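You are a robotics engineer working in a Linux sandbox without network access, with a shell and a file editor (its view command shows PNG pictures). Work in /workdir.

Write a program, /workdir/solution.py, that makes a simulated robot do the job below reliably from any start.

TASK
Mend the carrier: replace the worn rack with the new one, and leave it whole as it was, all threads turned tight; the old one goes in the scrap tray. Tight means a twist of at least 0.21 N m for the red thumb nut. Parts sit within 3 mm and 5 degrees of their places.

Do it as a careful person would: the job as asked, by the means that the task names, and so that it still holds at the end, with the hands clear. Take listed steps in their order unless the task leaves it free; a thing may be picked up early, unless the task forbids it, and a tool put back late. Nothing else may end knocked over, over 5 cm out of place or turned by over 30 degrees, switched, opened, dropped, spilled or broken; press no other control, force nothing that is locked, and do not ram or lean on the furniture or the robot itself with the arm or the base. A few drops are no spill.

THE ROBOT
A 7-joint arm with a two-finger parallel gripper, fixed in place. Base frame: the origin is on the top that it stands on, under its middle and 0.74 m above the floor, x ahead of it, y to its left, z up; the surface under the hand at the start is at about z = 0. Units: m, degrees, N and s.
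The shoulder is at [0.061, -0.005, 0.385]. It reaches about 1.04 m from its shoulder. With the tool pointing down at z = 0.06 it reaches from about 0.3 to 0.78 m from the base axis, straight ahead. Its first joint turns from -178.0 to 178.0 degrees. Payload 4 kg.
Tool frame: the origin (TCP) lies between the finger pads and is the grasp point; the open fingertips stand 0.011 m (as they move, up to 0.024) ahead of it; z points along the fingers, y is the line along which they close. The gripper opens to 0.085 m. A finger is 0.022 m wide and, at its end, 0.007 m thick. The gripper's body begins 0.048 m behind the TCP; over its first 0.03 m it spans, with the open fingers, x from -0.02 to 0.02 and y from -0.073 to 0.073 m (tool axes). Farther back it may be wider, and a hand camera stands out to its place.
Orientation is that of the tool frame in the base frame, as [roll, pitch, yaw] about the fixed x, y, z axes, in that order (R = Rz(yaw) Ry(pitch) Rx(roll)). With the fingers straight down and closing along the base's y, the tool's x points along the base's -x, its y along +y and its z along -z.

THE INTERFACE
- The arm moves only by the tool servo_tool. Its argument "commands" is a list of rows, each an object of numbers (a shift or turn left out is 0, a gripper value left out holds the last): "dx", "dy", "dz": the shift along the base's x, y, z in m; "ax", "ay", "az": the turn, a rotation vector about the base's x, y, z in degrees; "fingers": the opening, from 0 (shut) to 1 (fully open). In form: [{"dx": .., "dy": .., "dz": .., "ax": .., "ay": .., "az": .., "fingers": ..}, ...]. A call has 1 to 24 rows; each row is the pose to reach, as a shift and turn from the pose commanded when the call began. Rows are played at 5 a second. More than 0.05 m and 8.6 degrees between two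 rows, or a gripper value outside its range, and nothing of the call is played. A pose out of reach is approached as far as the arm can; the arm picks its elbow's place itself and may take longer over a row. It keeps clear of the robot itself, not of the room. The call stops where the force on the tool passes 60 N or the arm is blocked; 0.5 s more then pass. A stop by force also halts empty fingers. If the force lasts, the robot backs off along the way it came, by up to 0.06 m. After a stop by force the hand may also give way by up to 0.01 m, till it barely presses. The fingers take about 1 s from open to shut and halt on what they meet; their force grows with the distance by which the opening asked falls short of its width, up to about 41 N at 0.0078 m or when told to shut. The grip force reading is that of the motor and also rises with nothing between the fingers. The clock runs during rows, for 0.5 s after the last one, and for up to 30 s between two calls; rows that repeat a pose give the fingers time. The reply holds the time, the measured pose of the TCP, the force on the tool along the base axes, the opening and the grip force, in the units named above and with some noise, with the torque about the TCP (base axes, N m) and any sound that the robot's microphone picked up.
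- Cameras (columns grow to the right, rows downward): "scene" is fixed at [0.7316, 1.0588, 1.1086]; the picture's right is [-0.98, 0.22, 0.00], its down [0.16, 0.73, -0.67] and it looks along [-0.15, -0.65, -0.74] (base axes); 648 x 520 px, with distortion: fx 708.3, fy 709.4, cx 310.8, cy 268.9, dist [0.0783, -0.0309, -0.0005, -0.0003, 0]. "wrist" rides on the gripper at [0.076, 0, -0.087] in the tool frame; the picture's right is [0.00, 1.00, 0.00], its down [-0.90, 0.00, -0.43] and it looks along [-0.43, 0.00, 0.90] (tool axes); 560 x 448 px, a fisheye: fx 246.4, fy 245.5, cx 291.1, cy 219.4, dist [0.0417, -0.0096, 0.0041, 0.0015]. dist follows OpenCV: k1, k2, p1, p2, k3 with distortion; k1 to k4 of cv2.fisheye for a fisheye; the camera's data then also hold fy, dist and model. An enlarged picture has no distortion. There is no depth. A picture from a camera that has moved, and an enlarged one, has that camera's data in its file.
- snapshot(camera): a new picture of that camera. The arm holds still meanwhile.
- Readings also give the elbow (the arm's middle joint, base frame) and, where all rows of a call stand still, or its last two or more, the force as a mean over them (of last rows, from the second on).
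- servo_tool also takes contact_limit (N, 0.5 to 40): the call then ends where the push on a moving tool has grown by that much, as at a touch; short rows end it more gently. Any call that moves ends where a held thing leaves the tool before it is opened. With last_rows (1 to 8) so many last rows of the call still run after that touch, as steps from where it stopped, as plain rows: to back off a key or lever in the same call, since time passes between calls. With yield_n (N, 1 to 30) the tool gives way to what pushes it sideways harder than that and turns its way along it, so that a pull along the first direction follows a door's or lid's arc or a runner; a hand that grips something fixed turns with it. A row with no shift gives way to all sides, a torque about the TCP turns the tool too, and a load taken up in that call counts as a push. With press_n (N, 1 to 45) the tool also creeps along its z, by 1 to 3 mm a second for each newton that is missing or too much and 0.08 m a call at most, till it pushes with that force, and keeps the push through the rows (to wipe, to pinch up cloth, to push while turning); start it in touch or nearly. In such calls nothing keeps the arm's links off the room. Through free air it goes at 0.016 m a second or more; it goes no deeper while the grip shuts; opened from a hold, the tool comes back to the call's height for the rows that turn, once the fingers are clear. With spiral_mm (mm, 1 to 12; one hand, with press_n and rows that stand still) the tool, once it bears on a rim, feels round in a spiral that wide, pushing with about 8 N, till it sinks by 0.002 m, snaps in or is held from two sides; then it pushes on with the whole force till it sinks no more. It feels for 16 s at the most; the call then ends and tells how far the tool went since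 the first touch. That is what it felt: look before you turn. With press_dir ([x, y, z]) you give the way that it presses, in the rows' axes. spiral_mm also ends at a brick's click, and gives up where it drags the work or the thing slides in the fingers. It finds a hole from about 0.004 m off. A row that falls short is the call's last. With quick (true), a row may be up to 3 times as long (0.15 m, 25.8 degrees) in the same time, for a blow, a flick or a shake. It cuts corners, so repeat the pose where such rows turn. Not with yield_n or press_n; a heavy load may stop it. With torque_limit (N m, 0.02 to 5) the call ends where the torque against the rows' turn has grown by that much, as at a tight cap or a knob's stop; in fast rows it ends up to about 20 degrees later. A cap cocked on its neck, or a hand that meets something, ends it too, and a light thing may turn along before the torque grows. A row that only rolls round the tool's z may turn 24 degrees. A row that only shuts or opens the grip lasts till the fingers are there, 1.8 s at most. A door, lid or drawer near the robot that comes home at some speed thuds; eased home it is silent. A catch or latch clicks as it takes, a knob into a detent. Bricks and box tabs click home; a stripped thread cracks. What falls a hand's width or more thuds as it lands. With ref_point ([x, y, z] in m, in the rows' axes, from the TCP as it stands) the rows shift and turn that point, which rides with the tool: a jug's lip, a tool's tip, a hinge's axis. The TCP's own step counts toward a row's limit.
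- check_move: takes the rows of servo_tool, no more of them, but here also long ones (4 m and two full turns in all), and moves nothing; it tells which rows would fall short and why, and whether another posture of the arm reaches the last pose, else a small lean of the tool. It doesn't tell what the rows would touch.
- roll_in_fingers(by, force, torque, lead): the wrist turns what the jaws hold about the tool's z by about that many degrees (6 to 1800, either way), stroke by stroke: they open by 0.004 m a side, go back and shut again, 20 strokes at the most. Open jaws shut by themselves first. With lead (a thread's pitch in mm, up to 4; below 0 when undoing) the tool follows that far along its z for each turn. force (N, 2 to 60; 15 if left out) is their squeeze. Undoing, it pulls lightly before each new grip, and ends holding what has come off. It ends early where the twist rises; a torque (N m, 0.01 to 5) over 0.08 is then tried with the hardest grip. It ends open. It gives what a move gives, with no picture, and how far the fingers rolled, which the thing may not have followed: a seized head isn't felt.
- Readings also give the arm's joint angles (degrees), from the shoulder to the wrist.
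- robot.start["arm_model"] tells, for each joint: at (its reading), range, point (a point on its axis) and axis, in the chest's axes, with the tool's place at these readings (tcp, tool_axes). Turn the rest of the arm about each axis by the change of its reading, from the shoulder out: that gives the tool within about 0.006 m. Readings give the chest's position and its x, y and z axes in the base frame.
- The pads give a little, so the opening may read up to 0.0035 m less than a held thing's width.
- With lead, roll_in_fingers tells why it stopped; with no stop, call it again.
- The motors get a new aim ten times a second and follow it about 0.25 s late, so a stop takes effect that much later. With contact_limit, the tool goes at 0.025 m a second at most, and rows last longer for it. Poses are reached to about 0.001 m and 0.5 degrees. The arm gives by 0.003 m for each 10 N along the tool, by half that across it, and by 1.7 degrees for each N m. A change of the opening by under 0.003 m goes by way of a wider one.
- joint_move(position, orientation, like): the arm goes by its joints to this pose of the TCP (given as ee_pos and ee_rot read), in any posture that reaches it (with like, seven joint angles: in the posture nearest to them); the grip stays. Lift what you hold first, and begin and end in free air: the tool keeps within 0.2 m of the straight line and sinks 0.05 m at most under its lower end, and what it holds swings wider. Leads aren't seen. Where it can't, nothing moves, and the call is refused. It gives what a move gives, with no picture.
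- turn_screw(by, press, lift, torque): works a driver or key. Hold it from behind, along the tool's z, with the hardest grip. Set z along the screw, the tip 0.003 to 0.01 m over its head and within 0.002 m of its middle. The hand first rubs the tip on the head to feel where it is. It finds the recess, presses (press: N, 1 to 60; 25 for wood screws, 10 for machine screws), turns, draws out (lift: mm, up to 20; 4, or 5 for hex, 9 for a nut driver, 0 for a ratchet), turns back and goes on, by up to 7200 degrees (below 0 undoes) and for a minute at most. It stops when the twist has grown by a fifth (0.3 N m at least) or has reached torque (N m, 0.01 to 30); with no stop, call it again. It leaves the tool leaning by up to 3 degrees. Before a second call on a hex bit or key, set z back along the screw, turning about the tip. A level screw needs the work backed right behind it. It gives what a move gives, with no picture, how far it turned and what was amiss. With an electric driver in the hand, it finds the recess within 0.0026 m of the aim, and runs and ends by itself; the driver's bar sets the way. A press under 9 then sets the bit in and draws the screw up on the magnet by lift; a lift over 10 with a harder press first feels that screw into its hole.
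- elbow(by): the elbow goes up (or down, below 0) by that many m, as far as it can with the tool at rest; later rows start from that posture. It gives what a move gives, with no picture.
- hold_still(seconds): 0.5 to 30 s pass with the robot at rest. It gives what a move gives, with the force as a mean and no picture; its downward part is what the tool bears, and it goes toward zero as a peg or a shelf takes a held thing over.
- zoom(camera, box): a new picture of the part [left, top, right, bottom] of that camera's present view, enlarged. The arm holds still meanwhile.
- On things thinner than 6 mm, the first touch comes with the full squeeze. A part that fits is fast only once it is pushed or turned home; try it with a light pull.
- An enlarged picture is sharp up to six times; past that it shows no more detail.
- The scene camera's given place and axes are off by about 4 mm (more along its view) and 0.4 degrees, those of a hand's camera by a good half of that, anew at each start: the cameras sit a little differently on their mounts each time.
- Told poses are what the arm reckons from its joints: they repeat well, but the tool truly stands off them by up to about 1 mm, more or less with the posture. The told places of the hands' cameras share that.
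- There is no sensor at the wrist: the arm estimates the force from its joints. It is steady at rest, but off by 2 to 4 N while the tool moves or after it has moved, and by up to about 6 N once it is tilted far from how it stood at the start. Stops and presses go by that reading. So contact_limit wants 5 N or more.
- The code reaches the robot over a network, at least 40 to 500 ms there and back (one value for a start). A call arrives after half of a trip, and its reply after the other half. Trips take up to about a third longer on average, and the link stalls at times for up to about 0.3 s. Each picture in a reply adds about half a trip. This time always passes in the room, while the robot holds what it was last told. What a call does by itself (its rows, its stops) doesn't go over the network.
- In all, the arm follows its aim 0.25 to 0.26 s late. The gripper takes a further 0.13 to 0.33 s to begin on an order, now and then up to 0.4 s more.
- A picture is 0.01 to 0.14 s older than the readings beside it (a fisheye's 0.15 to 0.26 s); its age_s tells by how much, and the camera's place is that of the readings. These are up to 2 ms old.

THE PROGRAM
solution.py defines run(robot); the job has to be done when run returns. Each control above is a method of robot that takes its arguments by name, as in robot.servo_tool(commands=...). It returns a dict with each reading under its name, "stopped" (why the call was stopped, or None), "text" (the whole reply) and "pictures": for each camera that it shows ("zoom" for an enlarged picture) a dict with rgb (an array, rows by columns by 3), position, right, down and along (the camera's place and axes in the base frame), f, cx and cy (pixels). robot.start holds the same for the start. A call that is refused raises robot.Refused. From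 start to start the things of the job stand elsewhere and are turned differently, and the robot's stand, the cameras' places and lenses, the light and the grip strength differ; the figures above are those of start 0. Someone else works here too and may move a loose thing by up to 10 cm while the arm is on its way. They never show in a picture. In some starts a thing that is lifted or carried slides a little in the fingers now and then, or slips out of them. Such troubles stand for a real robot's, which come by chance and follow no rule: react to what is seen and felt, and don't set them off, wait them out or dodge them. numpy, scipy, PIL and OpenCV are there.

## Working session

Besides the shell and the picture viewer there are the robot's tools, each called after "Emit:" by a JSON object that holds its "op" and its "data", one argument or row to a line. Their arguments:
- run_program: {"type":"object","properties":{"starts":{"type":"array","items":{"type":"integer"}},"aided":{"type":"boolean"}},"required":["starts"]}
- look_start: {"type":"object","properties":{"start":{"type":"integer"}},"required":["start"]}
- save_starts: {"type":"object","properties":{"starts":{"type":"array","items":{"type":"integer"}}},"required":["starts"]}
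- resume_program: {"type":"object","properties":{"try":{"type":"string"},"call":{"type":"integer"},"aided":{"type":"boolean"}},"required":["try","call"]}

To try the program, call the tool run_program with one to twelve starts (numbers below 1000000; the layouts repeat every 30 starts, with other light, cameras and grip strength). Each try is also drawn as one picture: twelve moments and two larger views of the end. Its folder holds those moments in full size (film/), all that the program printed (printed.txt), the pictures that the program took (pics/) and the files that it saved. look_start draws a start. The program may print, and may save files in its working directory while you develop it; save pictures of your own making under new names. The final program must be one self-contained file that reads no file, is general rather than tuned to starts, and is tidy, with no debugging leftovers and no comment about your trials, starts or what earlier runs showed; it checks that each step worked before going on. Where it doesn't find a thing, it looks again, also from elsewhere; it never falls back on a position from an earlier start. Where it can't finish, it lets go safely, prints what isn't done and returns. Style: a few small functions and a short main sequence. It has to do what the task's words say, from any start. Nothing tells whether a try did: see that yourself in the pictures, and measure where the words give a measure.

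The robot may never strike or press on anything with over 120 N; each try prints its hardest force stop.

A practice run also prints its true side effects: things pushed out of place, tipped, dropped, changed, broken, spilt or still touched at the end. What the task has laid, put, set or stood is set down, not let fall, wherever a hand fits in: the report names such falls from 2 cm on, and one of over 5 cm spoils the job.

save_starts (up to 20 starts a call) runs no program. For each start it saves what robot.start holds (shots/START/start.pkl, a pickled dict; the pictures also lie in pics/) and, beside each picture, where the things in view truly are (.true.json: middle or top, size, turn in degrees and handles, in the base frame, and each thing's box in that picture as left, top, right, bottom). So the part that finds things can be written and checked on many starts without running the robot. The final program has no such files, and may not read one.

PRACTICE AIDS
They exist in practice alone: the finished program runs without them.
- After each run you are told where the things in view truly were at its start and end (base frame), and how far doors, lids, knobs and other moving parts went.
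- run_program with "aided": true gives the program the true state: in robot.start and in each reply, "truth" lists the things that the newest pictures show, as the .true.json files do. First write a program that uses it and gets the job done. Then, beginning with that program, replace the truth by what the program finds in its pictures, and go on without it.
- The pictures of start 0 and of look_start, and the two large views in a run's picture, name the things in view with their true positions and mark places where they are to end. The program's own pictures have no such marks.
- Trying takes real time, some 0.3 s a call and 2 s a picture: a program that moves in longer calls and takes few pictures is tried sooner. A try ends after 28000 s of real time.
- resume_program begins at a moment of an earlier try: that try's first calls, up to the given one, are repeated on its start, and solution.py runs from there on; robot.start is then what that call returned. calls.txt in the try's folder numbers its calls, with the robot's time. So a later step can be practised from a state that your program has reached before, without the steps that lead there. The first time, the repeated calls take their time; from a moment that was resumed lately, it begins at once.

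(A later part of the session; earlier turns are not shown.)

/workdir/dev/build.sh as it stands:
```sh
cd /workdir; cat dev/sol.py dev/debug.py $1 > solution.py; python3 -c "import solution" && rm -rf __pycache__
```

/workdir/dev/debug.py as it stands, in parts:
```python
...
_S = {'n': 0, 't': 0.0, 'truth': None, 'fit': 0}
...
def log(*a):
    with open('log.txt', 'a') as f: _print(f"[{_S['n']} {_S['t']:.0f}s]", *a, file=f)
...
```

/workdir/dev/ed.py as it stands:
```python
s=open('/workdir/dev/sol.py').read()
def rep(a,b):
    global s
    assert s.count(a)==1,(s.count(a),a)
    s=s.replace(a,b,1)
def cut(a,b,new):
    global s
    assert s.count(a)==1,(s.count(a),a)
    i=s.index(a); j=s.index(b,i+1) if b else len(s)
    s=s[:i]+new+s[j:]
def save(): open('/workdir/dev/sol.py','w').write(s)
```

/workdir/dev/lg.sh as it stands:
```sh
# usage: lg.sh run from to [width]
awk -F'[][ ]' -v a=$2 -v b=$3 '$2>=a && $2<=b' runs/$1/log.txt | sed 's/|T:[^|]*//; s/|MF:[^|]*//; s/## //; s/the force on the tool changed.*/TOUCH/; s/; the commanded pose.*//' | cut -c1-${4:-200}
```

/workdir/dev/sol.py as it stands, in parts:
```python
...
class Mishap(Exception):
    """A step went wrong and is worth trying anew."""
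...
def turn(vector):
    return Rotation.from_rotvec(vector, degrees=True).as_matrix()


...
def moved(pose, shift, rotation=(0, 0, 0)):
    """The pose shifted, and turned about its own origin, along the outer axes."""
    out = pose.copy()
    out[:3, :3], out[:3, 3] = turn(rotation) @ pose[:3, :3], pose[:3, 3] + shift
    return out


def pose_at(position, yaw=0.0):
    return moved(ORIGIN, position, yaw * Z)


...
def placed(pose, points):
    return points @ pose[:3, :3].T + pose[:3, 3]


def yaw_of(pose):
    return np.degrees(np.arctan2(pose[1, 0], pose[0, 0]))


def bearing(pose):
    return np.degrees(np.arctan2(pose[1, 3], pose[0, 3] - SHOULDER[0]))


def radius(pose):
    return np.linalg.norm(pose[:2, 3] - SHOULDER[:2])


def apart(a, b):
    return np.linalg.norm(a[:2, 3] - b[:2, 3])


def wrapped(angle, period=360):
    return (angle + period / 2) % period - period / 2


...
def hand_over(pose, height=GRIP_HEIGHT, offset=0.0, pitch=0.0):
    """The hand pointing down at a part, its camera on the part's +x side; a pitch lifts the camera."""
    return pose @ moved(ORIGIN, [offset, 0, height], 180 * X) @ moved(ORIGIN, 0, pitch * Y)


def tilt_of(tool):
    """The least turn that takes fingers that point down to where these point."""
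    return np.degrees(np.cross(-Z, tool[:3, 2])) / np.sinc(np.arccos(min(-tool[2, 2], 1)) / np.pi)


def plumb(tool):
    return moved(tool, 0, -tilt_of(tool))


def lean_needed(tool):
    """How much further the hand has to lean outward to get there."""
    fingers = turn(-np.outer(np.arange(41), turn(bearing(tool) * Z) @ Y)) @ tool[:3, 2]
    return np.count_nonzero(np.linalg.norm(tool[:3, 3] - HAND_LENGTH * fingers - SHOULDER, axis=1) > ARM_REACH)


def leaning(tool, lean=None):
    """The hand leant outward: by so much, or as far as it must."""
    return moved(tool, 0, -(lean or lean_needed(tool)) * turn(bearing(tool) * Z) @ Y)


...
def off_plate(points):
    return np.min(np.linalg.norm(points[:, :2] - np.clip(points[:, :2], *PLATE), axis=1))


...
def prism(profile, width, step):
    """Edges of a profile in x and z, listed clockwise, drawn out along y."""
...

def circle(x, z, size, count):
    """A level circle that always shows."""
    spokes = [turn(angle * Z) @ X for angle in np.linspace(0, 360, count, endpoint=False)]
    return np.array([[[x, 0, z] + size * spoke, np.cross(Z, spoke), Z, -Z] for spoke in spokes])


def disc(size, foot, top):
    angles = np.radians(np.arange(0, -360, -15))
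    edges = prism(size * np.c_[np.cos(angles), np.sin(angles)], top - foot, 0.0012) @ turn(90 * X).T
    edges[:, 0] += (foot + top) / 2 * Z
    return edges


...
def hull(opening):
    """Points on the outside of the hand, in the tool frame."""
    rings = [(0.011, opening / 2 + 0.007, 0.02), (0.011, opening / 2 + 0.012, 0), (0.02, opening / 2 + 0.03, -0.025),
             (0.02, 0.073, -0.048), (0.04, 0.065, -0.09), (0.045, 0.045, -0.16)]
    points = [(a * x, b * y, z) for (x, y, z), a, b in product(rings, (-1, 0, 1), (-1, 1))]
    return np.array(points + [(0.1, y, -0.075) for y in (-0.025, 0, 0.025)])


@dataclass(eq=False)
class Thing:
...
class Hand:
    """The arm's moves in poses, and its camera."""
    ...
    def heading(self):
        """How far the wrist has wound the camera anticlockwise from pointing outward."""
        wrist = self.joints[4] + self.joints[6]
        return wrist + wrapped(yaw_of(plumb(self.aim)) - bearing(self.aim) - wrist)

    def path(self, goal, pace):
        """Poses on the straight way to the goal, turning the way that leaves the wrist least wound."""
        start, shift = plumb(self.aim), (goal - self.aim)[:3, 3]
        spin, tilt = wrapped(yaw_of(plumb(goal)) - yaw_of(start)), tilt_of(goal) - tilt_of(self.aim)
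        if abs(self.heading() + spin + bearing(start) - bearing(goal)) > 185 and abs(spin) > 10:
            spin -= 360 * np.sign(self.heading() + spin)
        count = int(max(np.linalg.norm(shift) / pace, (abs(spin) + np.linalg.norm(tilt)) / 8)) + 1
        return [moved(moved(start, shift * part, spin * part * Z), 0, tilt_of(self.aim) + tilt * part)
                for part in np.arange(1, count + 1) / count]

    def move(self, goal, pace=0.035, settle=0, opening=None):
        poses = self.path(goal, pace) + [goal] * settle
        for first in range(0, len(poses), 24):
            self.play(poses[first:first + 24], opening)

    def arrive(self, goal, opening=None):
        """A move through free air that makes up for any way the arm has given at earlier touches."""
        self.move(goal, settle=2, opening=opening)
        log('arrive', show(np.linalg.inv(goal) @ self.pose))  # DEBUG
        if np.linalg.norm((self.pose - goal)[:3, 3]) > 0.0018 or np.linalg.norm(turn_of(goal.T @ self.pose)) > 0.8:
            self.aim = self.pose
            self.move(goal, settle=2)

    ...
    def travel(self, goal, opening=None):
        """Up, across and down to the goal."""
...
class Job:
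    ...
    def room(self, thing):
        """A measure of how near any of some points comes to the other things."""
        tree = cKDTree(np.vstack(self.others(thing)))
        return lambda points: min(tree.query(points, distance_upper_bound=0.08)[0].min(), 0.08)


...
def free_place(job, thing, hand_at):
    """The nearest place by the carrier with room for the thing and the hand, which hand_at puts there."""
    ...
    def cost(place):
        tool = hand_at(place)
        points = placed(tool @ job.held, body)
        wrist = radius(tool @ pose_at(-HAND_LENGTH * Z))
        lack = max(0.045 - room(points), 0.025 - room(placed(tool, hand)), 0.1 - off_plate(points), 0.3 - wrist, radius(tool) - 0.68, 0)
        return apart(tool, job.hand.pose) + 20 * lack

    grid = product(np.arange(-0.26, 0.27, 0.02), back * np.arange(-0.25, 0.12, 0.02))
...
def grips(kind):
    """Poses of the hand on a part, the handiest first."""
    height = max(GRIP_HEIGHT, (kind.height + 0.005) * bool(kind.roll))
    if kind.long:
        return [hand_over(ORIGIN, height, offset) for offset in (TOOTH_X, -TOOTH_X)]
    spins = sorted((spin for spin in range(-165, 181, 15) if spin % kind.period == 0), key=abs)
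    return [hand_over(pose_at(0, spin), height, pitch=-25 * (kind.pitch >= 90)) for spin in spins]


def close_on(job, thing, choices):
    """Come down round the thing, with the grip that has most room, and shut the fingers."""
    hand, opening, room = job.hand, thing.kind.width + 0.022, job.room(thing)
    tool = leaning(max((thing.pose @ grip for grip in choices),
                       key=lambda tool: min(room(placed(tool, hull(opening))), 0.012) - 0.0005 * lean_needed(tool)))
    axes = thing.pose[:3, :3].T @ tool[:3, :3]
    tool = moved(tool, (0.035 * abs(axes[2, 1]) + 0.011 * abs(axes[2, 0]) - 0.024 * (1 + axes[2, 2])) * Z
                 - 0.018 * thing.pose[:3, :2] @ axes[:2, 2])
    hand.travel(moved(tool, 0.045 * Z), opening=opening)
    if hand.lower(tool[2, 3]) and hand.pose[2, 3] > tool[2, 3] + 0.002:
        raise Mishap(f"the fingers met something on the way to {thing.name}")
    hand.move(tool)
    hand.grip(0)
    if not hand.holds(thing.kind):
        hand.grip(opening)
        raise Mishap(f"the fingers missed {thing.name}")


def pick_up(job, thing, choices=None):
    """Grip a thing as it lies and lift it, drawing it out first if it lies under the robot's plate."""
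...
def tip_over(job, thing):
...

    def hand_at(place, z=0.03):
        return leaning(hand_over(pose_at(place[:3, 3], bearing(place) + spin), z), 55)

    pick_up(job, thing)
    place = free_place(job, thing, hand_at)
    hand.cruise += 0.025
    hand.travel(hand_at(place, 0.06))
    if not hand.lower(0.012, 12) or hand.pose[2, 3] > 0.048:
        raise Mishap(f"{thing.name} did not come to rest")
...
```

```bash
cd /workdir; f(){ grep "^\[\($2\) " runs/014_start$1/log.txt | grep -v spot | sed 's/|MF:[^|]*//; s/## //; s/the force on the tool changed.*/TOUCH/; s/; the commanded pose.*//' | cut -c1-215; echo; }; f 4 '39\|40\|41\|42\|43\|44'; f 2 '11[3-9]'; f 2 '19[3-9]\|20[01]'; f 2 '21[7-9]\|22[0-3]'; f 4 '18[3-9]'; f 2 '26[3-9]\|27[0-3]'
```

```text
[39 68s] servo 4 pos:[0.6528,0.3581,0.1146]|rot:[-179.9,-0.1,-22.7]|F:[-1.7,0.7,-0.8]|T:[-0.24,-0.15,-0.27]|op:0.034|ff:41.0|q:[38.1,70.6,24.4,40.3,-24.1,72.1,-44.6]
[40 74s] servo 24 pos:[0.4711,0.4513,0.1209]|rot:[164.6,-4.0,124.3]|F:[-35.2,-1.5,-4.3]|T:[0.04,1.64,-6.02]|op:0.0628|ff:41.2|q:[43.8,50.0,-6.0,89.4,10.0,25.1,68.2]
[41 75s] servo 1 pos:[0.4717,0.452,0.1212]|rot:[164.4,-3.9,124.8]|F:[-35.4,-1.0,-3.7]|T:[0.18,1.71,-5.94]|op:0.0636|ff:40.1|q:[43.7,50.0,-6.2,89.4,10.4,25.0,68.4]
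[41 75s] arrive (21.4,-20.5,2.0|4.03,-0.02,10.87)
[42 76s] servo 4 pos:[0.4641,0.4502,0.1231]|rot:[166.1,-6.7,123.2]|F:[-9.8,-1.3,-1.7]|T:[-0.17,0.5,-1.58]|op:0.058|ff:39.8|q:[42.2,49.7,-6.9,89.7,4.4,25.8,72.8]|stops so far:1|stopped in row 4:the arm was blocked
[42 76s] PRINT Amiss: stopped in row 4: the arm was blocked
[43 77s] servo 1 pos:[0.4629,0.4504,0.1218]|rot:[166.3,-6.6,123.3]|F:[-9.2,-1.5,-1.6]|T:[0.02,0.58,-1.81]|op:0.0576|ff:41.3|q:[42.4,49.8,-6.8,89.7,4.4,25.9,72.6]|stops so far:1
[44 79s] servo 2 pos:[0.4711,0.4511,0.1493]|rot:[164.3,-6.4,125.5]|F:[-1.4,-1.0,-0.5]|T:[-0.01,-0.09,-0.36]|op:0.0484|ff:0.2|q:[41.2,47.1,-7.9,89.8,5.4,26.9,74.4]|stops so far:1|stopped in row 2:the held thing left 
[44 79s] PRINT Amiss: stopped in row 2: the held thing left the tool
[44 79s] STEP right the new rack 0

[113 190s] servo 1 pos:[0.5098,0.4393,0.0397]|rot:[180.0,0.1,-42.5]|F:[-0.2,0.0,1.2]|T:[-0.1,-0.33,-0.02]|op:0.036|ff:34.4|q:[55.2,68.4,25.0,63.6,-29.2,53.8,-69.7]
[114 192s] servo 4 pos:[0.5094,0.4395,0.128]|rot:[180.0,-0.1,-42.5]|F:[1.3,0.0,-2.3]|T:[0.03,0.02,-0.05]|op:0.036|ff:34.9|q:[56.0,60.5,26.7,63.4,-26.3,61.6,-71.4]
[115 193s] servo 1 pos:[0.5093,0.4401,0.1523]|rot:[-179.9,-0.1,-42.5]|F:[-0.6,-0.1,-1.6]|T:[0.12,-0.35,0.04]|op:0.036|ff:34.6|q:[56.1,58.6,27.1,62.6,-25.6,64.1,-72.0]
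[116 199s] servo 24 pos:[0.5196,0.4557,0.1564]|rot:[139.1,-22.9,110.7]|F:[-7.7,4.7,0.3]|T:[0.85,-0.1,-0.94]|op:0.0423|ff:34.6|q:[53.8,48.6,13.4,111.4,16.0,-26.4,35.6]
[117 200s] servo 5 pos:[0.4981,0.4664,0.1484]|rot:[128.6,-8.7,127.0]|F:[-36.2,14.0,-0.8]|T:[2.27,3.48,-4.78]|op:0.0423|ff:34.1|q:[65.7,53.8,24.5,116.8,10.5,-40.4,51.4]
[118 202s] servo 5 pos:[0.5179,0.4842,0.0731]|rot:[122.6,-2.8,134.4]|F:[-3.2,-3.5,0.1]|T:[0.44,-0.48,-0.02]|op:0.0052|ff:1.2|q:[64.8,69.4,25.2,110.7,6.4,-54.9,58.4]|stops so far:1|stopped in row 5:the arm was blocke
[118 202s] PRINT Amiss: stopped in row 5: the arm was blocked
[119 203s] servo 5 pos:[0.5171,0.4845,0.0739]|rot:[122.7,-2.7,134.5]|F:[-3.2,-2.9,-1.0]|T:[0.32,-0.53,-0.06]|op:0.0|ff:28.2|q:[64.9,69.2,25.2,110.7,6.5,-54.6,58.5]|stops so far:1|stopped in row 1:the held thing left
[119 203s] PRINT Amiss: stopped in row 1: the held thing left the tool
[119 203s] STEP take_off the far nut 0

[193 386s] servo 4 pos:[0.5934,0.3825,0.12]|rot:[179.9,24.7,-147.9]|F:[-1.4,-1.9,-1.6]|T:[0.43,-0.39,0.02]|op:0.0275|ff:34.3|q:[19.4,56.2,-29.5,88.7,65.0,26.4,123.9]|stops so far:1
[194 387s] servo 1 pos:[0.5933,0.3818,0.145]|rot:[-180.0,24.7,-147.8]|F:[-1.8,-0.7,-1.2]|T:[0.02,-0.29,-0.09]|op:0.0275|ff:34.6|q:[17.9,54.2,-32.4,88.4,62.4,29.4,127.0]|stops so far:1
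[195 392s] servo 24 pos:[0.6094,0.3672,0.1449]|rot:[156.4,-47.5,63.9]|F:[-3.9,-1.1,-0.6]|T:[0.3,-0.53,-0.02]|op:0.0275|ff:34.7|q:[35.7,52.6,2.7,112.1,1.1,-36.4,17.1]|stops so far:1
[196 394s] servo 3 pos:[0.6119,0.3645,0.1457]|rot:[-179.8,-55.3,33.3]|F:[-4.7,-2.9,-0.1]|T:[0.22,-0.54,-0.16]|op:0.0275|ff:34.8|q:[29.6,54.7,-5.0,113.6,-2.2,-43.5,5.4]|stops so far:1
[197 395s] servo 5 pos:[0.6136,0.3664,0.0639]|rot:[-179.7,-54.6,33.2]|F:[-2.4,-1.6,6.2]|T:[0.04,0.01,0.03]|op:0.0275|ff:34.8|q:[29.9,66.2,-4.6,108.9,-1.3,-49.6,5.1]|stops so far:1
[197 395s] arrive (4.6,-0.4,-0.2|0.08,-0.40,0.15)
[198 396s] servo 3 pos:[0.6137,0.3662,0.0641]|rot:[-179.8,-54.7,33.2]|F:[0.4,1.5,10.5]|T:[-0.34,0.44,-0.24]|op:0.0275|ff:35.3|q:[30.0,66.2,-4.6,108.9,-1.4,-49.8,5.2]|stops so far:1
[199 398s] servo 9 pos:[0.614,0.3663,0.0615]|rot:[-179.6,-53.6,33.0]|F:[-3.8,-2.2,1.1]|T:[0.21,-0.4,-0.02]|op:0.0275|ff:34.8|q:[29.9,65.9,-4.7,108.4,-1.5,-47.8,5.2]|stops so far:1|stopped in row 3:TOUCH
[199 398s] PRINT Amiss: the far nut did not come to rest
[200 400s] servo 6 pos:[0.6134,0.366,0.1454]|rot:[-179.6,-53.6,33.1]|F:[-3.8,-2.4,-0.8]|T:[0.31,-0.58,-0.02]|op:0.0275|ff:34.6|q:[29.7,54.0,-5.0,112.3,-2.6,-39.9,5.5]|stops so far:1
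[201 403s] servo 14 pos:[0.6174,0.3698,0.145]|rot:[177.5,12.3,42.6]|F:[1.6,-0.4,0.4]|T:[0.24,-0.09,0.0]|op:0.0275|ff:35.0|q:[35.5,83.5,8.2,3.5,-4.0,104.8,8.5]|out of reach,approached as far as the arm can:row 11 (ro
[201 403s] PRINT Amiss: a pose was out of reach
[201 403s] STEP flip_nut the far nut 0

[217 429s] servo 1 pos:[0.6366,0.3927,0.1461]|rot:[-179.7,-0.2,34.5]|F:[0.1,-1.1,-1.3]|T:[0.2,-0.09,-0.04]|op:0.0847|ff:0.0|q:[37.6,68.9,13.3,36.2,-13.2,75.6,5.1]|stops so far:1
[218 432s] servo 13 pos:[0.6421,0.3852,0.1466]|rot:[-165.5,30.5,-31.2]|F:[-0.7,-2.2,-2.4]|T:[0.57,-0.03,-0.12]|op:0.0519|ff:0.0|q:[20.8,76.4,5.7,28.2,-38.2,85.4,-47.7]|stops so far:1
[219 434s] servo 4 pos:[0.6422,0.3848,0.0823]|rot:[-165.5,30.4,-31.1]|F:[0.0,-2.2,0.1]|T:[0.42,-0.14,-0.24]|op:0.0519|ff:0.1|q:[21.1,81.8,7.7,27.6,-40.6,81.7,-44.5]|stops so far:1
[219 434s] arrive (-0.3,0.1,-0.6|0.10,-0.02,0.09)
[220 436s] servo 8 pos:[0.6424,0.3849,0.0369]|rot:[-165.5,30.4,-31.2]|F:[-0.2,-2.5,-0.5]|T:[0.55,-0.27,-0.18]|op:0.0519|ff:0.1|q:[20.9,86.8,7.4,24.2,-40.6,80.2,-43.9]|stops so far:1
[221 437s] servo 1 pos:[0.6423,0.3852,0.0374]|rot:[-165.5,30.4,-31.2]|F:[-0.4,-2.9,-0.8]|T:[0.58,-0.28,-0.24]|op:0.0519|ff:0.0|q:[20.9,86.6,7.4,24.4,-40.6,80.1,-43.8]|stops so far:1
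[222 439s] servo 1 pos:[0.6434,0.3852,0.0389]|rot:[-165.3,30.3,-31.1]|F:[-0.6,-2.3,2.4]|T:[0.48,-0.34,-0.32]|op:0.0|ff:24.7|q:[20.9,86.5,7.3,24.5,-40.7,80.0,-43.8]|stops so far:1
[223 441s] servo 1 pos:[0.6427,0.3855,0.0369]|rot:[-165.1,30.2,-31.0]|F:[-0.2,-1.0,-1.8]|T:[0.41,-0.15,-0.17]|op:0.0519|ff:0.1|q:[20.9,86.3,7.2,25.4,-40.7,79.3,-43.2]|stops so far:1
[223 441s] PRINT Amiss: the fingers missed the far nut

[183 386s] servo 24 pos:[0.79,0.416,0.1154]|rot:[149.5,-3.0,94.4]|F:[0.1,-0.5,0.4]|T:[-0.09,0.19,-0.08]|op:0.052|ff:0.0|q:[47.6,78.6,51.4,40.0,-47.3,45.7,74.6]|stops so far:2,the hardest at 62 N
[184 389s] servo 12 pos:[0.7874,0.4157,0.1157]|rot:[180.0,35.4,-176.3]|F:[0.3,-0.7,0.0]|T:[-0.27,0.16,-0.17]|op:0.052|ff:0.1|q:[49.2,76.1,41.7,45.7,-28.7,35.9,155.6]|stops so far:2,the hardest at 62 N
[185 391s] servo 3 pos:[0.7868,0.4156,0.0818]|rot:[180.0,35.3,-176.5]|F:[0.1,-0.9,0.1]|T:[-0.04,0.29,0.09]|op:0.052|ff:0.0|q:[48.9,79.0,40.9,44.9,-28.5,33.8,154.2]|stops so far:2,the hardest at 62 N
[185 391s] arrive (-0.1,0.7,-1.3|-0.00,-0.30,-0.00)
[186 393s] servo 8 pos:[0.787,0.4151,0.0365]|rot:[180.0,35.2,-176.5]|F:[-1.1,-0.1,0.8]|T:[-0.32,0.14,0.08]|op:0.052|ff:0.1|q:[48.2,83.4,40.2,42.8,-27.9,31.4,152.2]|stops so far:2,the hardest at 62 N
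[187 394s] servo 1 pos:[0.7869,0.4153,0.0368]|rot:[180.0,35.2,-176.5]|F:[-1.1,-0.2,0.2]|T:[-0.33,0.12,0.01]|op:0.052|ff:0.0|q:[48.2,83.4,40.2,42.8,-27.9,31.4,152.2]|stops so far:2,the hardest at 62 N
[188 396s] servo 1 pos:[0.7889,0.413,0.0427]|rot:[-179.7,35.6,-176.5]|F:[-2.5,-3.9,6.5]|T:[-0.51,0.02,-0.22]|op:0.012|ff:40.6|q:[48.3,83.0,40.7,43.0,-27.7,31.6,152.0]|stops so far:2,the hardest at 62 N
[189 399s] servo 1 pos:[0.7881,0.4148,0.0444]|rot:[-179.6,35.7,-176.4]|F:[-0.5,-0.7,-0.3]|T:[-0.14,0.08,0.05]|op:0.052|ff:0.1|q:[48.5,82.9,40.7,43.1,-27.5,31.7,151.8]|stops so far:2,the hardest at 62 N
[189 399s] PRINT Amiss: the fingers missed the far nut
[189 399s] STEP right the far nut 0

[263 510s] servo 18 pos:[0.6533,0.4102,0.1163]|rot:[180.0,25.0,-64.7]|F:[-0.6,-1.9,-1.3]|T:[0.29,-0.22,-0.03]|op:0.0519|ff:0.2|q:[26.8,76.5,12.3,29.5,-37.9,78.0,-79.1]|stops so far:1
[264 511s] servo 4 pos:[0.6535,0.4101,0.0757]|rot:[-179.9,25.0,-64.5]|F:[0.0,-2.5,0.0]|T:[0.37,-0.24,-0.06]|op:0.0519|ff:0.1|q:[26.7,79.9,11.8,29.2,-38.1,75.2,-77.7]|stops so far:1
[264 511s] arrive (-0.4,-0.3,-0.7|0.06,-0.00,-0.08)
[265 514s] servo 8 pos:[0.6531,0.41,0.0301]|rot:[180.0,25.0,-64.6]|F:[0.6,-3.1,0.3]|T:[0.39,-0.16,0.0]|op:0.0519|ff:0.0|q:[26.4,84.4,11.4,27.1,-38.3,72.9,-76.8]|stops so far:1
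[266 514s] servo 1 pos:[0.6533,0.4098,0.0307]|rot:[-179.9,25.0,-64.5]|F:[0.8,-3.0,0.4]|T:[0.38,-0.19,-0.03]|op:0.0519|ff:0.1|q:[26.4,84.3,11.4,27.2,-38.3,72.9,-76.7]|stops so far:1
[267 516s] servo 1 pos:[0.6533,0.4098,0.0308]|rot:[-179.9,25.0,-64.5]|F:[0.7,-2.9,0.6]|T:[0.36,-0.16,-0.02]|op:0.0275|ff:34.3|q:[26.4,84.3,11.4,27.2,-38.3,72.9,-76.7]|stops so far:1
[268 517s] servo 4 pos:[0.6525,0.4101,0.1255]|rot:[-180.0,24.9,-64.6]|F:[0.4,-2.3,-0.2]|T:[0.4,-0.02,-0.11]|op:0.0275|ff:35.0|q:[26.7,75.7,11.4,29.7,-36.8,78.5,-79.5]|stops so far:1
[269 518s] servo 1 pos:[0.6536,0.4104,0.1507]|rot:[-179.9,25.0,-64.5]|F:[-0.4,-3.2,-0.7]|T:[0.62,-0.2,-0.17]|op:0.0275|ff:34.6|q:[26.5,74.1,11.4,28.6,-36.5,80.7,-80.7]|stops so far:1
[270 523s] servo 20 pos:[0.6392,0.3659,0.151]|rot:[-179.9,-55.0,32.4]|F:[-4.4,-3.6,-0.7]|T:[0.39,-0.58,0.06]|op:0.0275|ff:34.6|q:[21.3,56.0,-15.6,108.7,-8.6,-39.4,18.5]|stops so far:1
[271 525s] servo 5 pos:[0.6401,0.365,0.0603]|rot:[-179.7,-55.0,32.2]|F:[-4.6,-3.6,0.5]|T:[0.25,-0.46,0.12]|op:0.0275|ff:34.7|q:[21.0,68.9,-15.5,104.4,-4.9,-47.4,18.3]|stops so far:1
[271 525s] arrive (0.4,-0.2,0.0|0.33,0.00,-0.02)
[272 526s] servo 9 pos:[0.6418,0.3658,0.0491]|rot:[-179.4,-54.4,31.9]|F:[-2.0,-1.1,0.5]|T:[0.14,-0.43,0.03]|op:0.0275|ff:34.4|q:[21.0,70.1,-15.3,103.1,-4.6,-46.7,18.0]|stops so far:1|stopped in row 5:TOUCH
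[272 526s] PRINT Amiss: the far nut did not come to rest
[273 528s] servo 5 pos:[0.6392,0.3649,0.1991]|rot:[-179.3,-54.9,31.8]|F:[-3.6,-2.4,-1.2]|T:[0.43,-0.62,-0.06]|op:0.0275|ff:35.1|q:[21.1,49.3,-15.5,109.4,-10.3,-33.4,18.5]|stops so far:1
[273 528s] PRINT The carrier is mended.
```

```bash
cd /workdir && cat > /tmp/e4.py <<'EOF'
exec(open('/workdir/dev/ed.py').read())
cut('''    rings = [(0.011, opening''','@dataclass','''    fingers = [(0.011, opening / 2 + 0.007, 0.02), (0.011, opening / 2 + 0.012, 0), (0.02, opening / 2 + 0.03, -0.025)]
    body = [(0.02, 0.073, -0.048), (0.055, 0.065, -0.085)] + [(0.055, 0.055, z) for z in (-0.11, -0.135, -0.16, -0.19)]
    points = [(a * x, b * y, z) for (x, y, z), a, b in product(fingers, (-1, 0, 1), (-1, 1))]
    points += [(x * spoke[0], y * spoke[1], z) for (x, y, z), spoke in product(body, spokes(16))]
    return np.array(points + [(0.1, y, -0.075) for y in (-0.025, 0, 0.025)])


''')
cut('def circle(x, z, size, count):','def disc(','''def spokes(count):
    return turn(np.outer(np.linspace(0, 360, count, endpoint=False), Z)) @ X


def circle(x, z, size, count):
    """A level circle that always shows."""
    return np.array([[[x, 0, z] + size * spoke, np.cross(Z, spoke), Z, -Z] for spoke in spokes(count)])


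''')
rep('''    angles = np.radians(np.arange(0, -360, -15))
    edges = prism(size * np.c_[np.cos(angles), np.sin(angles)], top - foot, 0.0012) @ turn(90 * X).T
''','''    edges = prism(size * spokes(24)[::-1, :2], top - foot, 0.0012) @ turn(90 * X).T
''')
cut('''        """Poses on the straight way''','    def move(self','''        """Poses on the straight way to the goal, turning the way that leaves the wrist least wound.

        The hand's lean goes round with it while it holds something, so that this stays level.
        """
        start, shift = plumb(self.aim), (goal - self.aim)[:3, 3]
        spin = wrapped(yaw_of(plumb(goal)) - yaw_of(start))
        if abs(self.heading() + spin + bearing(start) - bearing(goal)) > 185 and abs(spin) > 10:
            spin -= 360 * np.sign(self.heading() + spin)
        along = spin * Z * (self.reply["finger_force"] > 10)
        tilt, change = tilt_of(self.aim), turn(-along) @ tilt_of(goal) - tilt_of(self.aim)
        swing = abs(spin) * (1 + np.radians(np.linalg.norm(tilt) / 2)) + np.linalg.norm(change)
        count = int(max(np.linalg.norm(shift) / pace, swing / 8)) + 1
        return [moved(moved(start, shift * part, spin * part * Z), 0, turn(along * part) @ (tilt + change * part))
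                for part in np.arange(1, count + 1) / count]

''')
rep('''        if np.linalg.norm((self.pose - goal)[:3, 3]) > 0.0018''','''        if np.linalg.norm(self.reply["ft_force"]) > 12:
            raise Mishap("the hand has met something")
        if np.linalg.norm((self.pose - goal)[:3, 3]) > 0.0018''')
rep('''        lack = max(0.045 - room(points), 0.025 - room(placed(tool, hand)), 0.1 - off_plate(points), 0.3 - wrist, radius(tool) - 0.68, 0)
''','''        lack = max(0.045 - room(points), 0.025 - room(placed(tool, hand)), 0.1 - off_plate(points),
                   0.3 - wrist, max(wrist, radius(tool)) - 0.65, 0)
''')
cut('    spins = sorted((spin for','def close_on','''    spins = sorted((spin for spin in range(-165, 181, 15) if spin % kind.period == 0), key=abs)
    return [hand_over(pose_at(0, spin), height, pitch=pitch) for pitch, spin in product([-25] * (kind.pitch >= 90) + [0], spins)]


''')
rep('''    tool = leaning(max((thing.pose @ grip for grip in choices),
                       key=lambda tool: min(room(placed(tool, hull(opening))), 0.012) - 0.0005 * lean_needed(tool)))
''','''    tool = max((leaning(thing.pose @ grip) for grip in choices),
               key=lambda tool: min(room(placed(tool, hull(opening))), 0.012) - 0.05 * round(abs(tool[2, 1]), 2))
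''')
rep('''    def hand_at(place, z=0.03):
        return leaning(hand_over(pose_at(place[:3, 3], bearing(place) + spin), z), 55)

    pick_up(job, thing)
    place = free_place(job, thing, hand_at)
    hand.cruise += 0.025
    hand.travel(hand_at(place, 0.06))
''','''    def over(place, z):
        return hand_over(pose_at(place[:3, 3], bearing(place) + spin), z)

    pick_up(job, thing)
    place = free_place(job, thing, lambda place: leaning(over(place, 0.03), 55))
    hand.cruise += 0.025
    hand.travel(over(place, hand.cruise))
    hand.travel(leaning(over(place, 0.06), 55))
''')
save()
EOF
python3 /tmp/e4.py; grep -n "def close_on" -A22 dev/sol.py
cat > dev/x3.py <<'EOF'

# ---- test: let things fall out of the fingers at random while they are carried sideways
_rng = np.random.default_rng(0)
_left = {'n': 4}
_Job = Job
class Job(_Job):
    def __init__(self, robot):
        super().__init__(robot)
        _S['job'] = self
        _S['rng'] = np.random.default_rng(int(abs(robot.start['pictures']['scene']['f']) * 1000) % 100000)
_play = Hand.play
def play(self, poses, opening=None, row=0, **limits):
    job, rng = _S['job'], _S['rng']
    if job.held is not None and opening is None and not limits and len(poses) > 3 and apart(poses[-1], self.aim) > 0.06 and _left['n'] and rng.random() < 0.3:
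        _left['n'] -= 1
        k = int(rng.integers(0, len(poses) - 2))
        log('PRINT INJECT drop', k, len(poses))
        _play(self, poses[:k + 3], 0.085, k)
        _play(self, [self.aim], 0)
        raise Mishap('injected drop')
    return _play(self, poses, opening, row, **limits)
Hand.play = play
EOF
sh dev/build.sh
```

```text
758:def close_on(job, thing, choices):
759-    """Come down round the thing, with the grip that has most room, and shut the fingers."""
760-    hand, opening, room = job.hand, thing.kind.width + 0.022, job.room(thing)
761-    tool = max((leaning(thing.pose @ grip) for grip in choices),
762-               key=lambda tool: min(room(placed(tool, hull(opening))), 0.012) - 0.05 * round(abs(tool[2, 1]), 2))
763-    axes = thing.pose[:3, :3].T @ tool[:3, :3]
764-    tool = moved(tool, (0.035 * abs(axes[2, 1]) + 0.011 * abs(axes[2, 0]) - 0.024 * (1 + axes[2, 2])) * Z
765-                 - 0.018 * thing.pose[:3, :2] @ axes[:2, 2])
766-    hand.travel(moved(tool, 0.045 * Z), opening=opening)
767-    if hand.lower(tool[2, 3]) and hand.pose[2, 3] > tool[2, 3] + 0.002:
768-        raise Mishap(f"the fingers met something on the way to {thing.name}")
769-    hand.move(tool)
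770-    hand.grip(0)
771-    if not hand.holds(thing.kind):
772-        hand.grip(opening)
773-        raise Mishap(f"the fingers missed {thing.name}")
774-
775-
776-def pick_up(job, thing, choices=None):
777-    """Grip a thing as it lies and lift it, drawing it out first if it lies under the robot's plate."""
778-    hand = job.hand
779-    close_on(job, thing, choices or grips(thing.kind))
780-    note_hold(job, thing.kind, thing.pose)
```

```bash
cd /workdir && cat > /tmp/e5.py <<'EOF'
exec(open('/workdir/dev/ed.py').read())
rep('''    tool = max((leaning(thing.pose @ grip) for grip in choices),
               key=lambda tool: min(room(placed(tool, hull(opening))), 0.012) - 0.05 * round(abs(tool[2, 1]), 2))
''','''    tools = [leaning(thing.pose @ grip) for grip in choices]
    merits = np.array([min(room(placed(tool, hull(opening))), 0.012) - 0.05 * abs(tool[2, 1]) for tool in tools])
    tool = tools[np.argmax(merits > merits.max() - 0.002)]
''')
rep('with the grip that has most room, and shut','with the first grip that has room and stays level, and shut')
save()
EOF
python3 /tmp/e5.py; sh dev/build.sh
cat > dev/sm.sh <<'EOF'
# summary of a run: sm.sh 015
for d in runs/$1_start*; do echo "== $d"; grep "PRINT" $d/log.txt | sed 's/PRINT //; s/; the commanded.*//' | cut -c1-140 | head -${2:-12}; done
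EOF
```

```text
(no output)
```

Emit:
{"op": "run_program", "data": {
  "starts": [10,12,13,14,15,16,22,18,0,3,5,11],
  "aided": true
}}

```text
start 10: the program ran to its end; ended at 791 s after 302 calls; force stops 0; side effects: none; picture: runs/015_start10/film.png
truly, at the start (base frame, m): rack middle [0.078, 0.346, 0.018], turned 177.0 degrees; green end block middle [0.307, 0.245, 0.046], turned 0.0 degrees; green end block middle [0.552, 0.245, 0.046], turned 0.0 degrees; red thumb nut middle [0.307, 0.245, 0.066], turned 0.0 degrees; red thumb nut middle [0.552, 0.245, 0.066], turned 0.0 degrees; worn rack middle [0.43, 0.245, 0.04], turned 0.0 degrees; mend scrap top [0.72, 0.37, 0.004], turned 0.0 degrees
truly, at the end (base frame, m): rack middle [0.43, 0.245, 0.04], turned 0.0 degrees; green end block middle [0.307, 0.245, 0.046], turned 0.0 degrees; green end block middle [0.553, 0.245, 0.046], turned 0.0 degrees; red thumb nut middle [0.308, 0.245, 0.066], turned -158.0 degrees; red thumb nut middle [0.553, 0.245, 0.066], turned -121.0 degrees; worn rack middle [0.71, 0.374, 0.022], turned 0.0 degrees; mend scrap top [0.72, 0.37, 0.004], turned 0.0 degrees; scrap tray middle [0.72, 0.37, 0.018], turned 0.0 degrees; leaflet middle [0.486, 0.592, 0.133], turned -3.0 degrees
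[209 501s] Amiss: the fingers missed the near nut
[302 790s] The carrier is mended.

start 12: the program ran to its end; ended at 787 s after 288 calls; force stops 0; side effects: none; picture: runs/015_start12/film.png
truly, at the start (base frame, m): rack middle [0.54, 0.153, 0.018], turned -122.0 degrees; green end block middle [0.486, 0.281, 0.046], turned -135.0 degrees; green end block middle [0.313, 0.108, 0.046], turned -135.0 degrees; red thumb nut middle [0.486, 0.281, 0.066], turned -135.0 degrees; red thumb nut middle [0.313, 0.108, 0.066], turned -135.0 degrees; worn rack middle [0.4, 0.194, 0.04], turned -135.0 degrees; mend scrap top [0.283, -0.099, 0.004], turned -135.0 degrees
truly, at the end (base frame, m): rack middle [0.399, 0.195, 0.04], turned -135.0 degrees; green end block middle [0.486, 0.281, 0.046], turned -135.0 degrees; green end block middle [0.313, 0.108, 0.046], turned -135.0 degrees; red thumb nut middle [0.486, 0.281, 0.066], turned 130.0 degrees; red thumb nut middle [0.313, 0.108, 0.066], turned -117.0 degrees; worn rack middle [0.288, -0.092, 0.022], turned -135.0 degrees; leaflet middle [0.595, -0.104, 0.133], turned -134.0 degrees
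[149 402s] Amiss: the fingers missed the new rack
[288 787s] The carrier is mended.

start 13: the program ran to its end; ended at 668 s after 291 calls; force stops 0; side effects: none; picture: runs/015_start13/film.png
truly, at the start (base frame, m): rack middle [0.622, 0.175, 0.018], turned -114.0 degrees; green end block middle [0.592, 0.316, 0.046], turned -135.0 degrees; green end block middle [0.419, 0.143, 0.046], turned -135.0 degrees; red thumb nut middle [0.592, 0.316, 0.066], turned -135.0 degrees; red thumb nut middle [0.419, 0.143, 0.066], turned -135.0 degrees; worn rack middle [0.506, 0.23, 0.04], turned -135.0 degrees; mend scrap top [0.389, -0.064, 0.004], turned -135.0 degrees; scrap tray middle [0.389, -0.064, 0.018], turned -135.0 degrees; leaflet middle [0.676, -0.039, 0.133], turned -137.0 degrees
truly, at the end (base frame, m): rack middle [0.506, 0.23, 0.04], turned -135.0 degrees; green end block middle [0.593, 0.316, 0.046], turned -135.0 degrees; green end block middle [0.419, 0.143, 0.046], turned -135.0 degrees; red thumb nut middle [0.592, 0.316, 0.066], turned 156.0 degrees; red thumb nut middle [0.419, 0.143, 0.066], turned 160.0 degrees; worn rack middle [0.396, -0.057, 0.022], turned -135.0 degrees; leaflet middle [0.676, -0.039, 0.133], turned -137.0 degrees
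[242 523s] Amiss: the fingers missed the far nut
[291 668s] The carrier is mended.

start 14: the program ran to its end; ended at 830 s after 296 calls; force stops 0; side effects: none; picture: runs/015_start14/film.png
truly, at the start (base frame, m): rack middle [0.806, 0.28, 0.018], turned -65.0 degrees; green end block middle [0.628, 0.281, 0.046], turned -135.0 degrees; green end block middle [0.454, 0.108, 0.046], turned -135.0 degrees; red thumb nut middle [0.628, 0.281, 0.066], turned -135.0 degrees; red thumb nut middle [0.454, 0.108, 0.066], turned -135.0 degrees; worn rack middle [0.541, 0.194, 0.04], turned -135.0 degrees; mend scrap top [0.424, -0.099, 0.004], turned -135.0 degrees; scrap tray middle [0.424, -0.099, 0.018], turned -135.0 degrees; leaflet middle [0.753, -0.103, 0.133], turned -133.0 degrees
truly, at the end (base frame, m): rack middle [0.541, 0.194, 0.04], turned 45.0 degrees; green end block middle [0.628, 0.281, 0.046], turned -135.0 degrees; green end block middle [0.454, 0.107, 0.046], turned -135.0 degrees; red thumb nut middle [0.628, 0.281, 0.066], turned 134.0 degrees; red thumb nut middle [0.454, 0.108, 0.066], turned 148.0 degrees; worn rack middle [0.433, -0.092, 0.022], turned -135.0 degrees; leaflet middle [0.753, -0.103, 0.133], turned -133.0 degrees
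[296 830s] The carrier is mended.

start 15: the program ran to its end; ended at 739 s after 290 calls; force stops 0; side effects: none; picture: runs/015_start15/film.png
truly, at the start (base frame, m): rack middle [0.049, 0.349, 0.018], turned 86.0 degrees; green end block middle [0.308, 0.245, 0.046], turned 0.0 degrees; green end block middle [0.553, 0.245, 0.046], turned 0.0 degrees; red thumb nut middle [0.308, 0.245, 0.066], turned 0.0 degrees; red thumb nut middle [0.553, 0.245, 0.066], turned 0.0 degrees; worn rack middle [0.43, 0.245, 0.04], turned 0.0 degrees; mend scrap top [0.72, 0.37, 0.004], turned 0.0 degrees
truly, at the end (base frame, m): rack middle [0.43, 0.245, 0.04], turned 0.0 degrees; green end block middle [0.308, 0.245, 0.046], turned 0.0 degrees; green end block middle [0.553, 0.245, 0.046], turned 0.0 degrees; red thumb nut middle [0.308, 0.245, 0.066], turned -144.0 degrees; red thumb nut middle [0.553, 0.245, 0.066], turned -119.0 degrees; worn rack middle [0.713, 0.373, 0.022], turned 0.0 degrees; mend scrap top [0.72, 0.37, 0.004], turned 0.0 degrees; scrap tray middle [0.72, 0.37, 0.018], turned 0.0 degrees; leaflet middle [0.42, 0.604, 0.133], turned -1.0 degrees
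[148 376s] Amiss: the fingers met something on the way to the new rack
[290 739s] The carrier is mended.

start 16: the program ran to its end; ended at 663 s after 279 calls; force stops 0; side effects: none; picture: runs/015_start16/film.png
truly, at the start (base frame, m): rack middle [0.656, 0.282, 0.018], turned -23.0 degrees; green end block middle [0.486, 0.21, 0.046], turned -135.0 degrees; green end block middle [0.313, 0.037, 0.046], turned -135.0 degrees; red thumb nut middle [0.486, 0.21, 0.066], turned -135.0 degrees; red thumb nut middle [0.313, 0.037, 0.066], turned -135.0 degrees; worn rack middle [0.4, 0.124, 0.04], turned -135.0 degrees; mend scrap top [0.283, -0.17, 0.004], turned -135.0 degrees; leaflet middle [0.661, -0.11, 0.133], turned -127.0 degrees; scrap tray middle [0.283, -0.17, 0.018], turned -135.0 degrees
truly, at the end (base frame, m): rack middle [0.399, 0.123, 0.04], turned 45.0 degrees; green end block middle [0.486, 0.211, 0.046], turned -135.0 degrees; green end block middle [0.313, 0.037, 0.046], turned -135.0 degrees; red thumb nut middle [0.486, 0.21, 0.066], turned 137.0 degrees; red thumb nut middle [0.313, 0.037, 0.066], turned 179.0 degrees; worn rack middle [0.289, -0.162, 0.022], turned -135.0 degrees; mend scrap top [0.283, -0.17, 0.004], turned -135.0 degrees; leaflet middle [0.661, -0.11, 0.133], turned -127.0 degrees
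[279 662s] The carrier is mended.

start 22: the program ran to its end; ended at 750 s after 323 calls; force stops 0; side effects: none; picture: runs/015_start22/film.png
truly, at the start (base frame, m): rack middle [0.734, 0.427, 0.018], turned 151.0 degrees; green end block middle [0.521, 0.316, 0.046], turned -135.0 degrees; green end block middle [0.348, 0.143, 0.046], turned -135.0 degrees; red thumb nut middle [0.521, 0.316, 0.066], turned -135.0 degrees; red thumb nut middle [0.348, 0.143, 0.066], turned -135.0 degrees; worn rack middle [0.435, 0.23, 0.04], turned -135.0 degrees; mend scrap top [0.318, -0.064, 0.004], turned -135.0 degrees; leaflet middle [0.728, 0.027, 0.133], turned -137.0 degrees; scrap tray middle [0.318, -0.064, 0.018], turned -135.0 degrees
truly, at the end (base frame, m): rack middle [0.435, 0.23, 0.04], turned -135.0 degrees; green end block middle [0.522, 0.317, 0.046], turned -135.0 degrees; green end block middle [0.348, 0.143, 0.046], turned -135.0 degrees; red thumb nut middle [0.521, 0.316, 0.066], turned 89.0 degrees; red thumb nut middle [0.348, 0.143, 0.066], turned 150.0 degrees; worn rack middle [0.324, -0.057, 0.022], turned -135.0 degrees; leaflet middle [0.728, 0.027, 0.133], turned -137.0 degrees
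[87 195s] Amiss: stopped in row 2: the held thing left the tool; the commanded pose is now the measured one
[214 448s] Amiss: the fingers missed the far block
[323 750s] The carrier is mended.

start 18: the program ran to its end; ended at 738 s after 324 calls; force stops 0; side effects: none; picture: runs/015_start18/film.png
truly, at the start (base frame, m): rack middle [0.055, 0.285, 0.018], turned 46.0 degrees; green end block middle [0.307, 0.245, 0.046], turned 0.0 degrees; green end block middle [0.552, 0.245, 0.046], turned 0.0 degrees; red thumb nut middle [0.307, 0.245, 0.066], turned 0.0 degrees; red thumb nut middle [0.552, 0.245, 0.066], turned 0.0 degrees; worn rack middle [0.43, 0.245, 0.04], turned 0.0 degrees; mend scrap top [0.72, 0.37, 0.004], turned 0.0 degrees; leaflet middle [0.359, 0.58, 0.133], turned -3.0 degrees
truly, at the end (base frame, m): rack middle [0.43, 0.245, 0.04], turned 0.0 degrees; green end block middle [0.307, 0.245, 0.046], turned 0.0 degrees; green end block middle [0.552, 0.245, 0.046], turned 0.0 degrees; red thumb nut middle [0.308, 0.245, 0.066], turned -137.0 degrees; red thumb nut middle [0.552, 0.245, 0.066], turned -115.0 degrees; worn rack middle [0.711, 0.373, 0.022], turned 0.0 degrees; mend scrap top [0.72, 0.37, 0.004], turned 0.0 degrees; scrap tray middle [0.72, 0.37, 0.018], turned 0.0 degrees; leaflet middle [0.359, 0.58, 0.133], turned -3.0 degrees
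[324 738s] The carrier is mended.

start 0: the program ran to its end; ended at 834 s after 312 calls; force stops 0; side effects: none; picture: runs/015_start0/film.png
truly, at the start (base frame, m): rack middle [0.726, 0.365, 0.018], turned 1.0 degrees; green end block middle [0.592, 0.246, 0.046], turned -135.0 degrees; green end block middle [0.419, 0.072, 0.046], turned -135.0 degrees; red thumb nut middle [0.592, 0.246, 0.066], turned -135.0 degrees; red thumb nut middle [0.419, 0.072, 0.066], turned -135.0 degrees; worn rack middle [0.506, 0.159, 0.04], turned -135.0 degrees; mend scrap top [0.389, -0.134, 0.004], turned -135.0 degrees
truly, at the end (base frame, m): rack middle [0.506, 0.159, 0.04], turned 45.0 degrees; green end block middle [0.593, 0.246, 0.046], turned -135.0 degrees; green end block middle [0.419, 0.072, 0.046], turned -135.0 degrees; red thumb nut middle [0.592, 0.246, 0.066], turned 142.0 degrees; red thumb nut middle [0.419, 0.072, 0.066], turned 145.0 degrees; worn rack middle [0.395, -0.127, 0.022], turned -135.0 degrees; mend scrap top [0.389, -0.134, 0.004], turned -135.0 degrees; leaflet middle [0.738, -0.063, 0.133], turned -139.0 degrees
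[74 186s] Amiss: stopped in row 1: the held thing left the tool; the commanded pose is now the measured one
[312 833s] The carrier is mended.

start 3: the program ran to its end; ended at 708 s after 310 calls; force stops 0; side effects: none; picture: runs/015_start3/film.png
truly, at the start (base frame, m): rack middle [0.791, 0.361, 0.018], turned -134.0 degrees; green end block middle [0.592, 0.316, 0.046], turned -135.0 degrees; green end block middle [0.419, 0.143, 0.046], turned -135.0 degrees; red thumb nut middle [0.592, 0.316, 0.066], turned -135.0 degrees; red thumb nut middle [0.419, 0.143, 0.066], turned -135.0 degrees; worn rack middle [0.506, 0.23, 0.04], turned -135.0 degrees; mend scrap top [0.389, -0.064, 0.004], turned -135.0 degrees
truly, at the end (base frame, m): rack middle [0.506, 0.23, 0.04], turned -135.0 degrees; green end block middle [0.592, 0.317, 0.046], turned -135.0 degrees; green end block middle [0.419, 0.143, 0.046], turned -135.0 degrees; red thumb nut middle [0.592, 0.316, 0.066], turned 141.0 degrees; red thumb nut middle [0.419, 0.143, 0.066], turned 138.0 degrees; worn rack middle [0.395, -0.057, 0.022], turned -135.0 degrees; mend scrap top [0.389, -0.064, 0.004], turned -135.0 degrees; leaflet middle [0.652, -0.079, 0.133], turned -136.0 degrees
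[310 708s] The carrier is mended.

start 5: the program ran to its end; ended at 707 s after 279 calls; force stops 0; side effects: none; picture: runs/015_start5/film.png
truly, at the start (base frame, m): rack middle [0.427, 0.388, 0.018], turned -114.0 degrees; green end block middle [0.592, 0.316, 0.046], turned -135.0 degrees; green end block middle [0.419, 0.143, 0.046], turned -135.0 degrees; red thumb nut middle [0.592, 0.316, 0.066], turned -135.0 degrees; red thumb nut middle [0.419, 0.143, 0.066], turned -135.0 degrees; worn rack middle [0.506, 0.23, 0.04], turned -135.0 degrees; mend scrap top [0.389, -0.064, 0.004], turned -135.0 degrees; leaflet middle [0.753, 0.035, 0.133], turned -132.0 degrees; scrap tray middle [0.389, -0.064, 0.018], turned -135.0 degrees
truly, at the end (base frame, m): rack middle [0.506, 0.23, 0.04], turned -135.0 degrees; green end block middle [0.592, 0.317, 0.046], turned -135.0 degrees; green end block middle [0.419, 0.143, 0.046], turned -135.0 degrees; red thumb nut middle [0.592, 0.316, 0.066], turned 146.0 degrees; red thumb nut middle [0.419, 0.143, 0.066], turned 143.0 degrees; worn rack middle [0.395, -0.056, 0.022], turned -135.0 degrees; mend scrap top [0.389, -0.064, 0.004], turned -135.0 degrees; leaflet middle [0.753, 0.035, 0.133], turned -132.0 degrees
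[279 707s] The carrier is mended.

start 11: the program ran to its end; ended at 789 s after 291 calls; force stops 0; side effects: none; picture: runs/015_start11/film.png
truly, at the start (base frame, m): rack middle [0.667, 0.345, 0.018], turned 60.0 degrees; green end block middle [0.486, 0.21, 0.046], turned -135.0 degrees; green end block middle [0.313, 0.037, 0.046], turned -135.0 degrees; red thumb nut middle [0.486, 0.21, 0.066], turned -135.0 degrees; red thumb nut middle [0.313, 0.037, 0.066], turned -135.0 degrees; worn rack middle [0.4, 0.124, 0.04], turned -135.0 degrees; mend scrap top [0.283, -0.17, 0.004], turned -135.0 degrees; leaflet middle [0.648, -0.053, 0.133], turned -133.0 degrees; scrap tray middle [0.283, -0.17, 0.018], turned -135.0 degrees
truly, at the end (base frame, m): rack middle [0.399, 0.124, 0.04], turned 45.0 degrees; green end block middle [0.486, 0.211, 0.046], turned -135.0 degrees; green end block middle [0.313, 0.037, 0.046], turned -135.0 degrees; red thumb nut middle [0.486, 0.21, 0.066], turned 134.0 degrees; red thumb nut middle [0.313, 0.037, 0.066], turned 165.0 degrees; worn rack middle [0.288, -0.162, 0.022], turned -135.0 degrees; leaflet middle [0.648, -0.053, 0.133], turned -133.0 degrees
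[291 788s] The carrier is mended.
```

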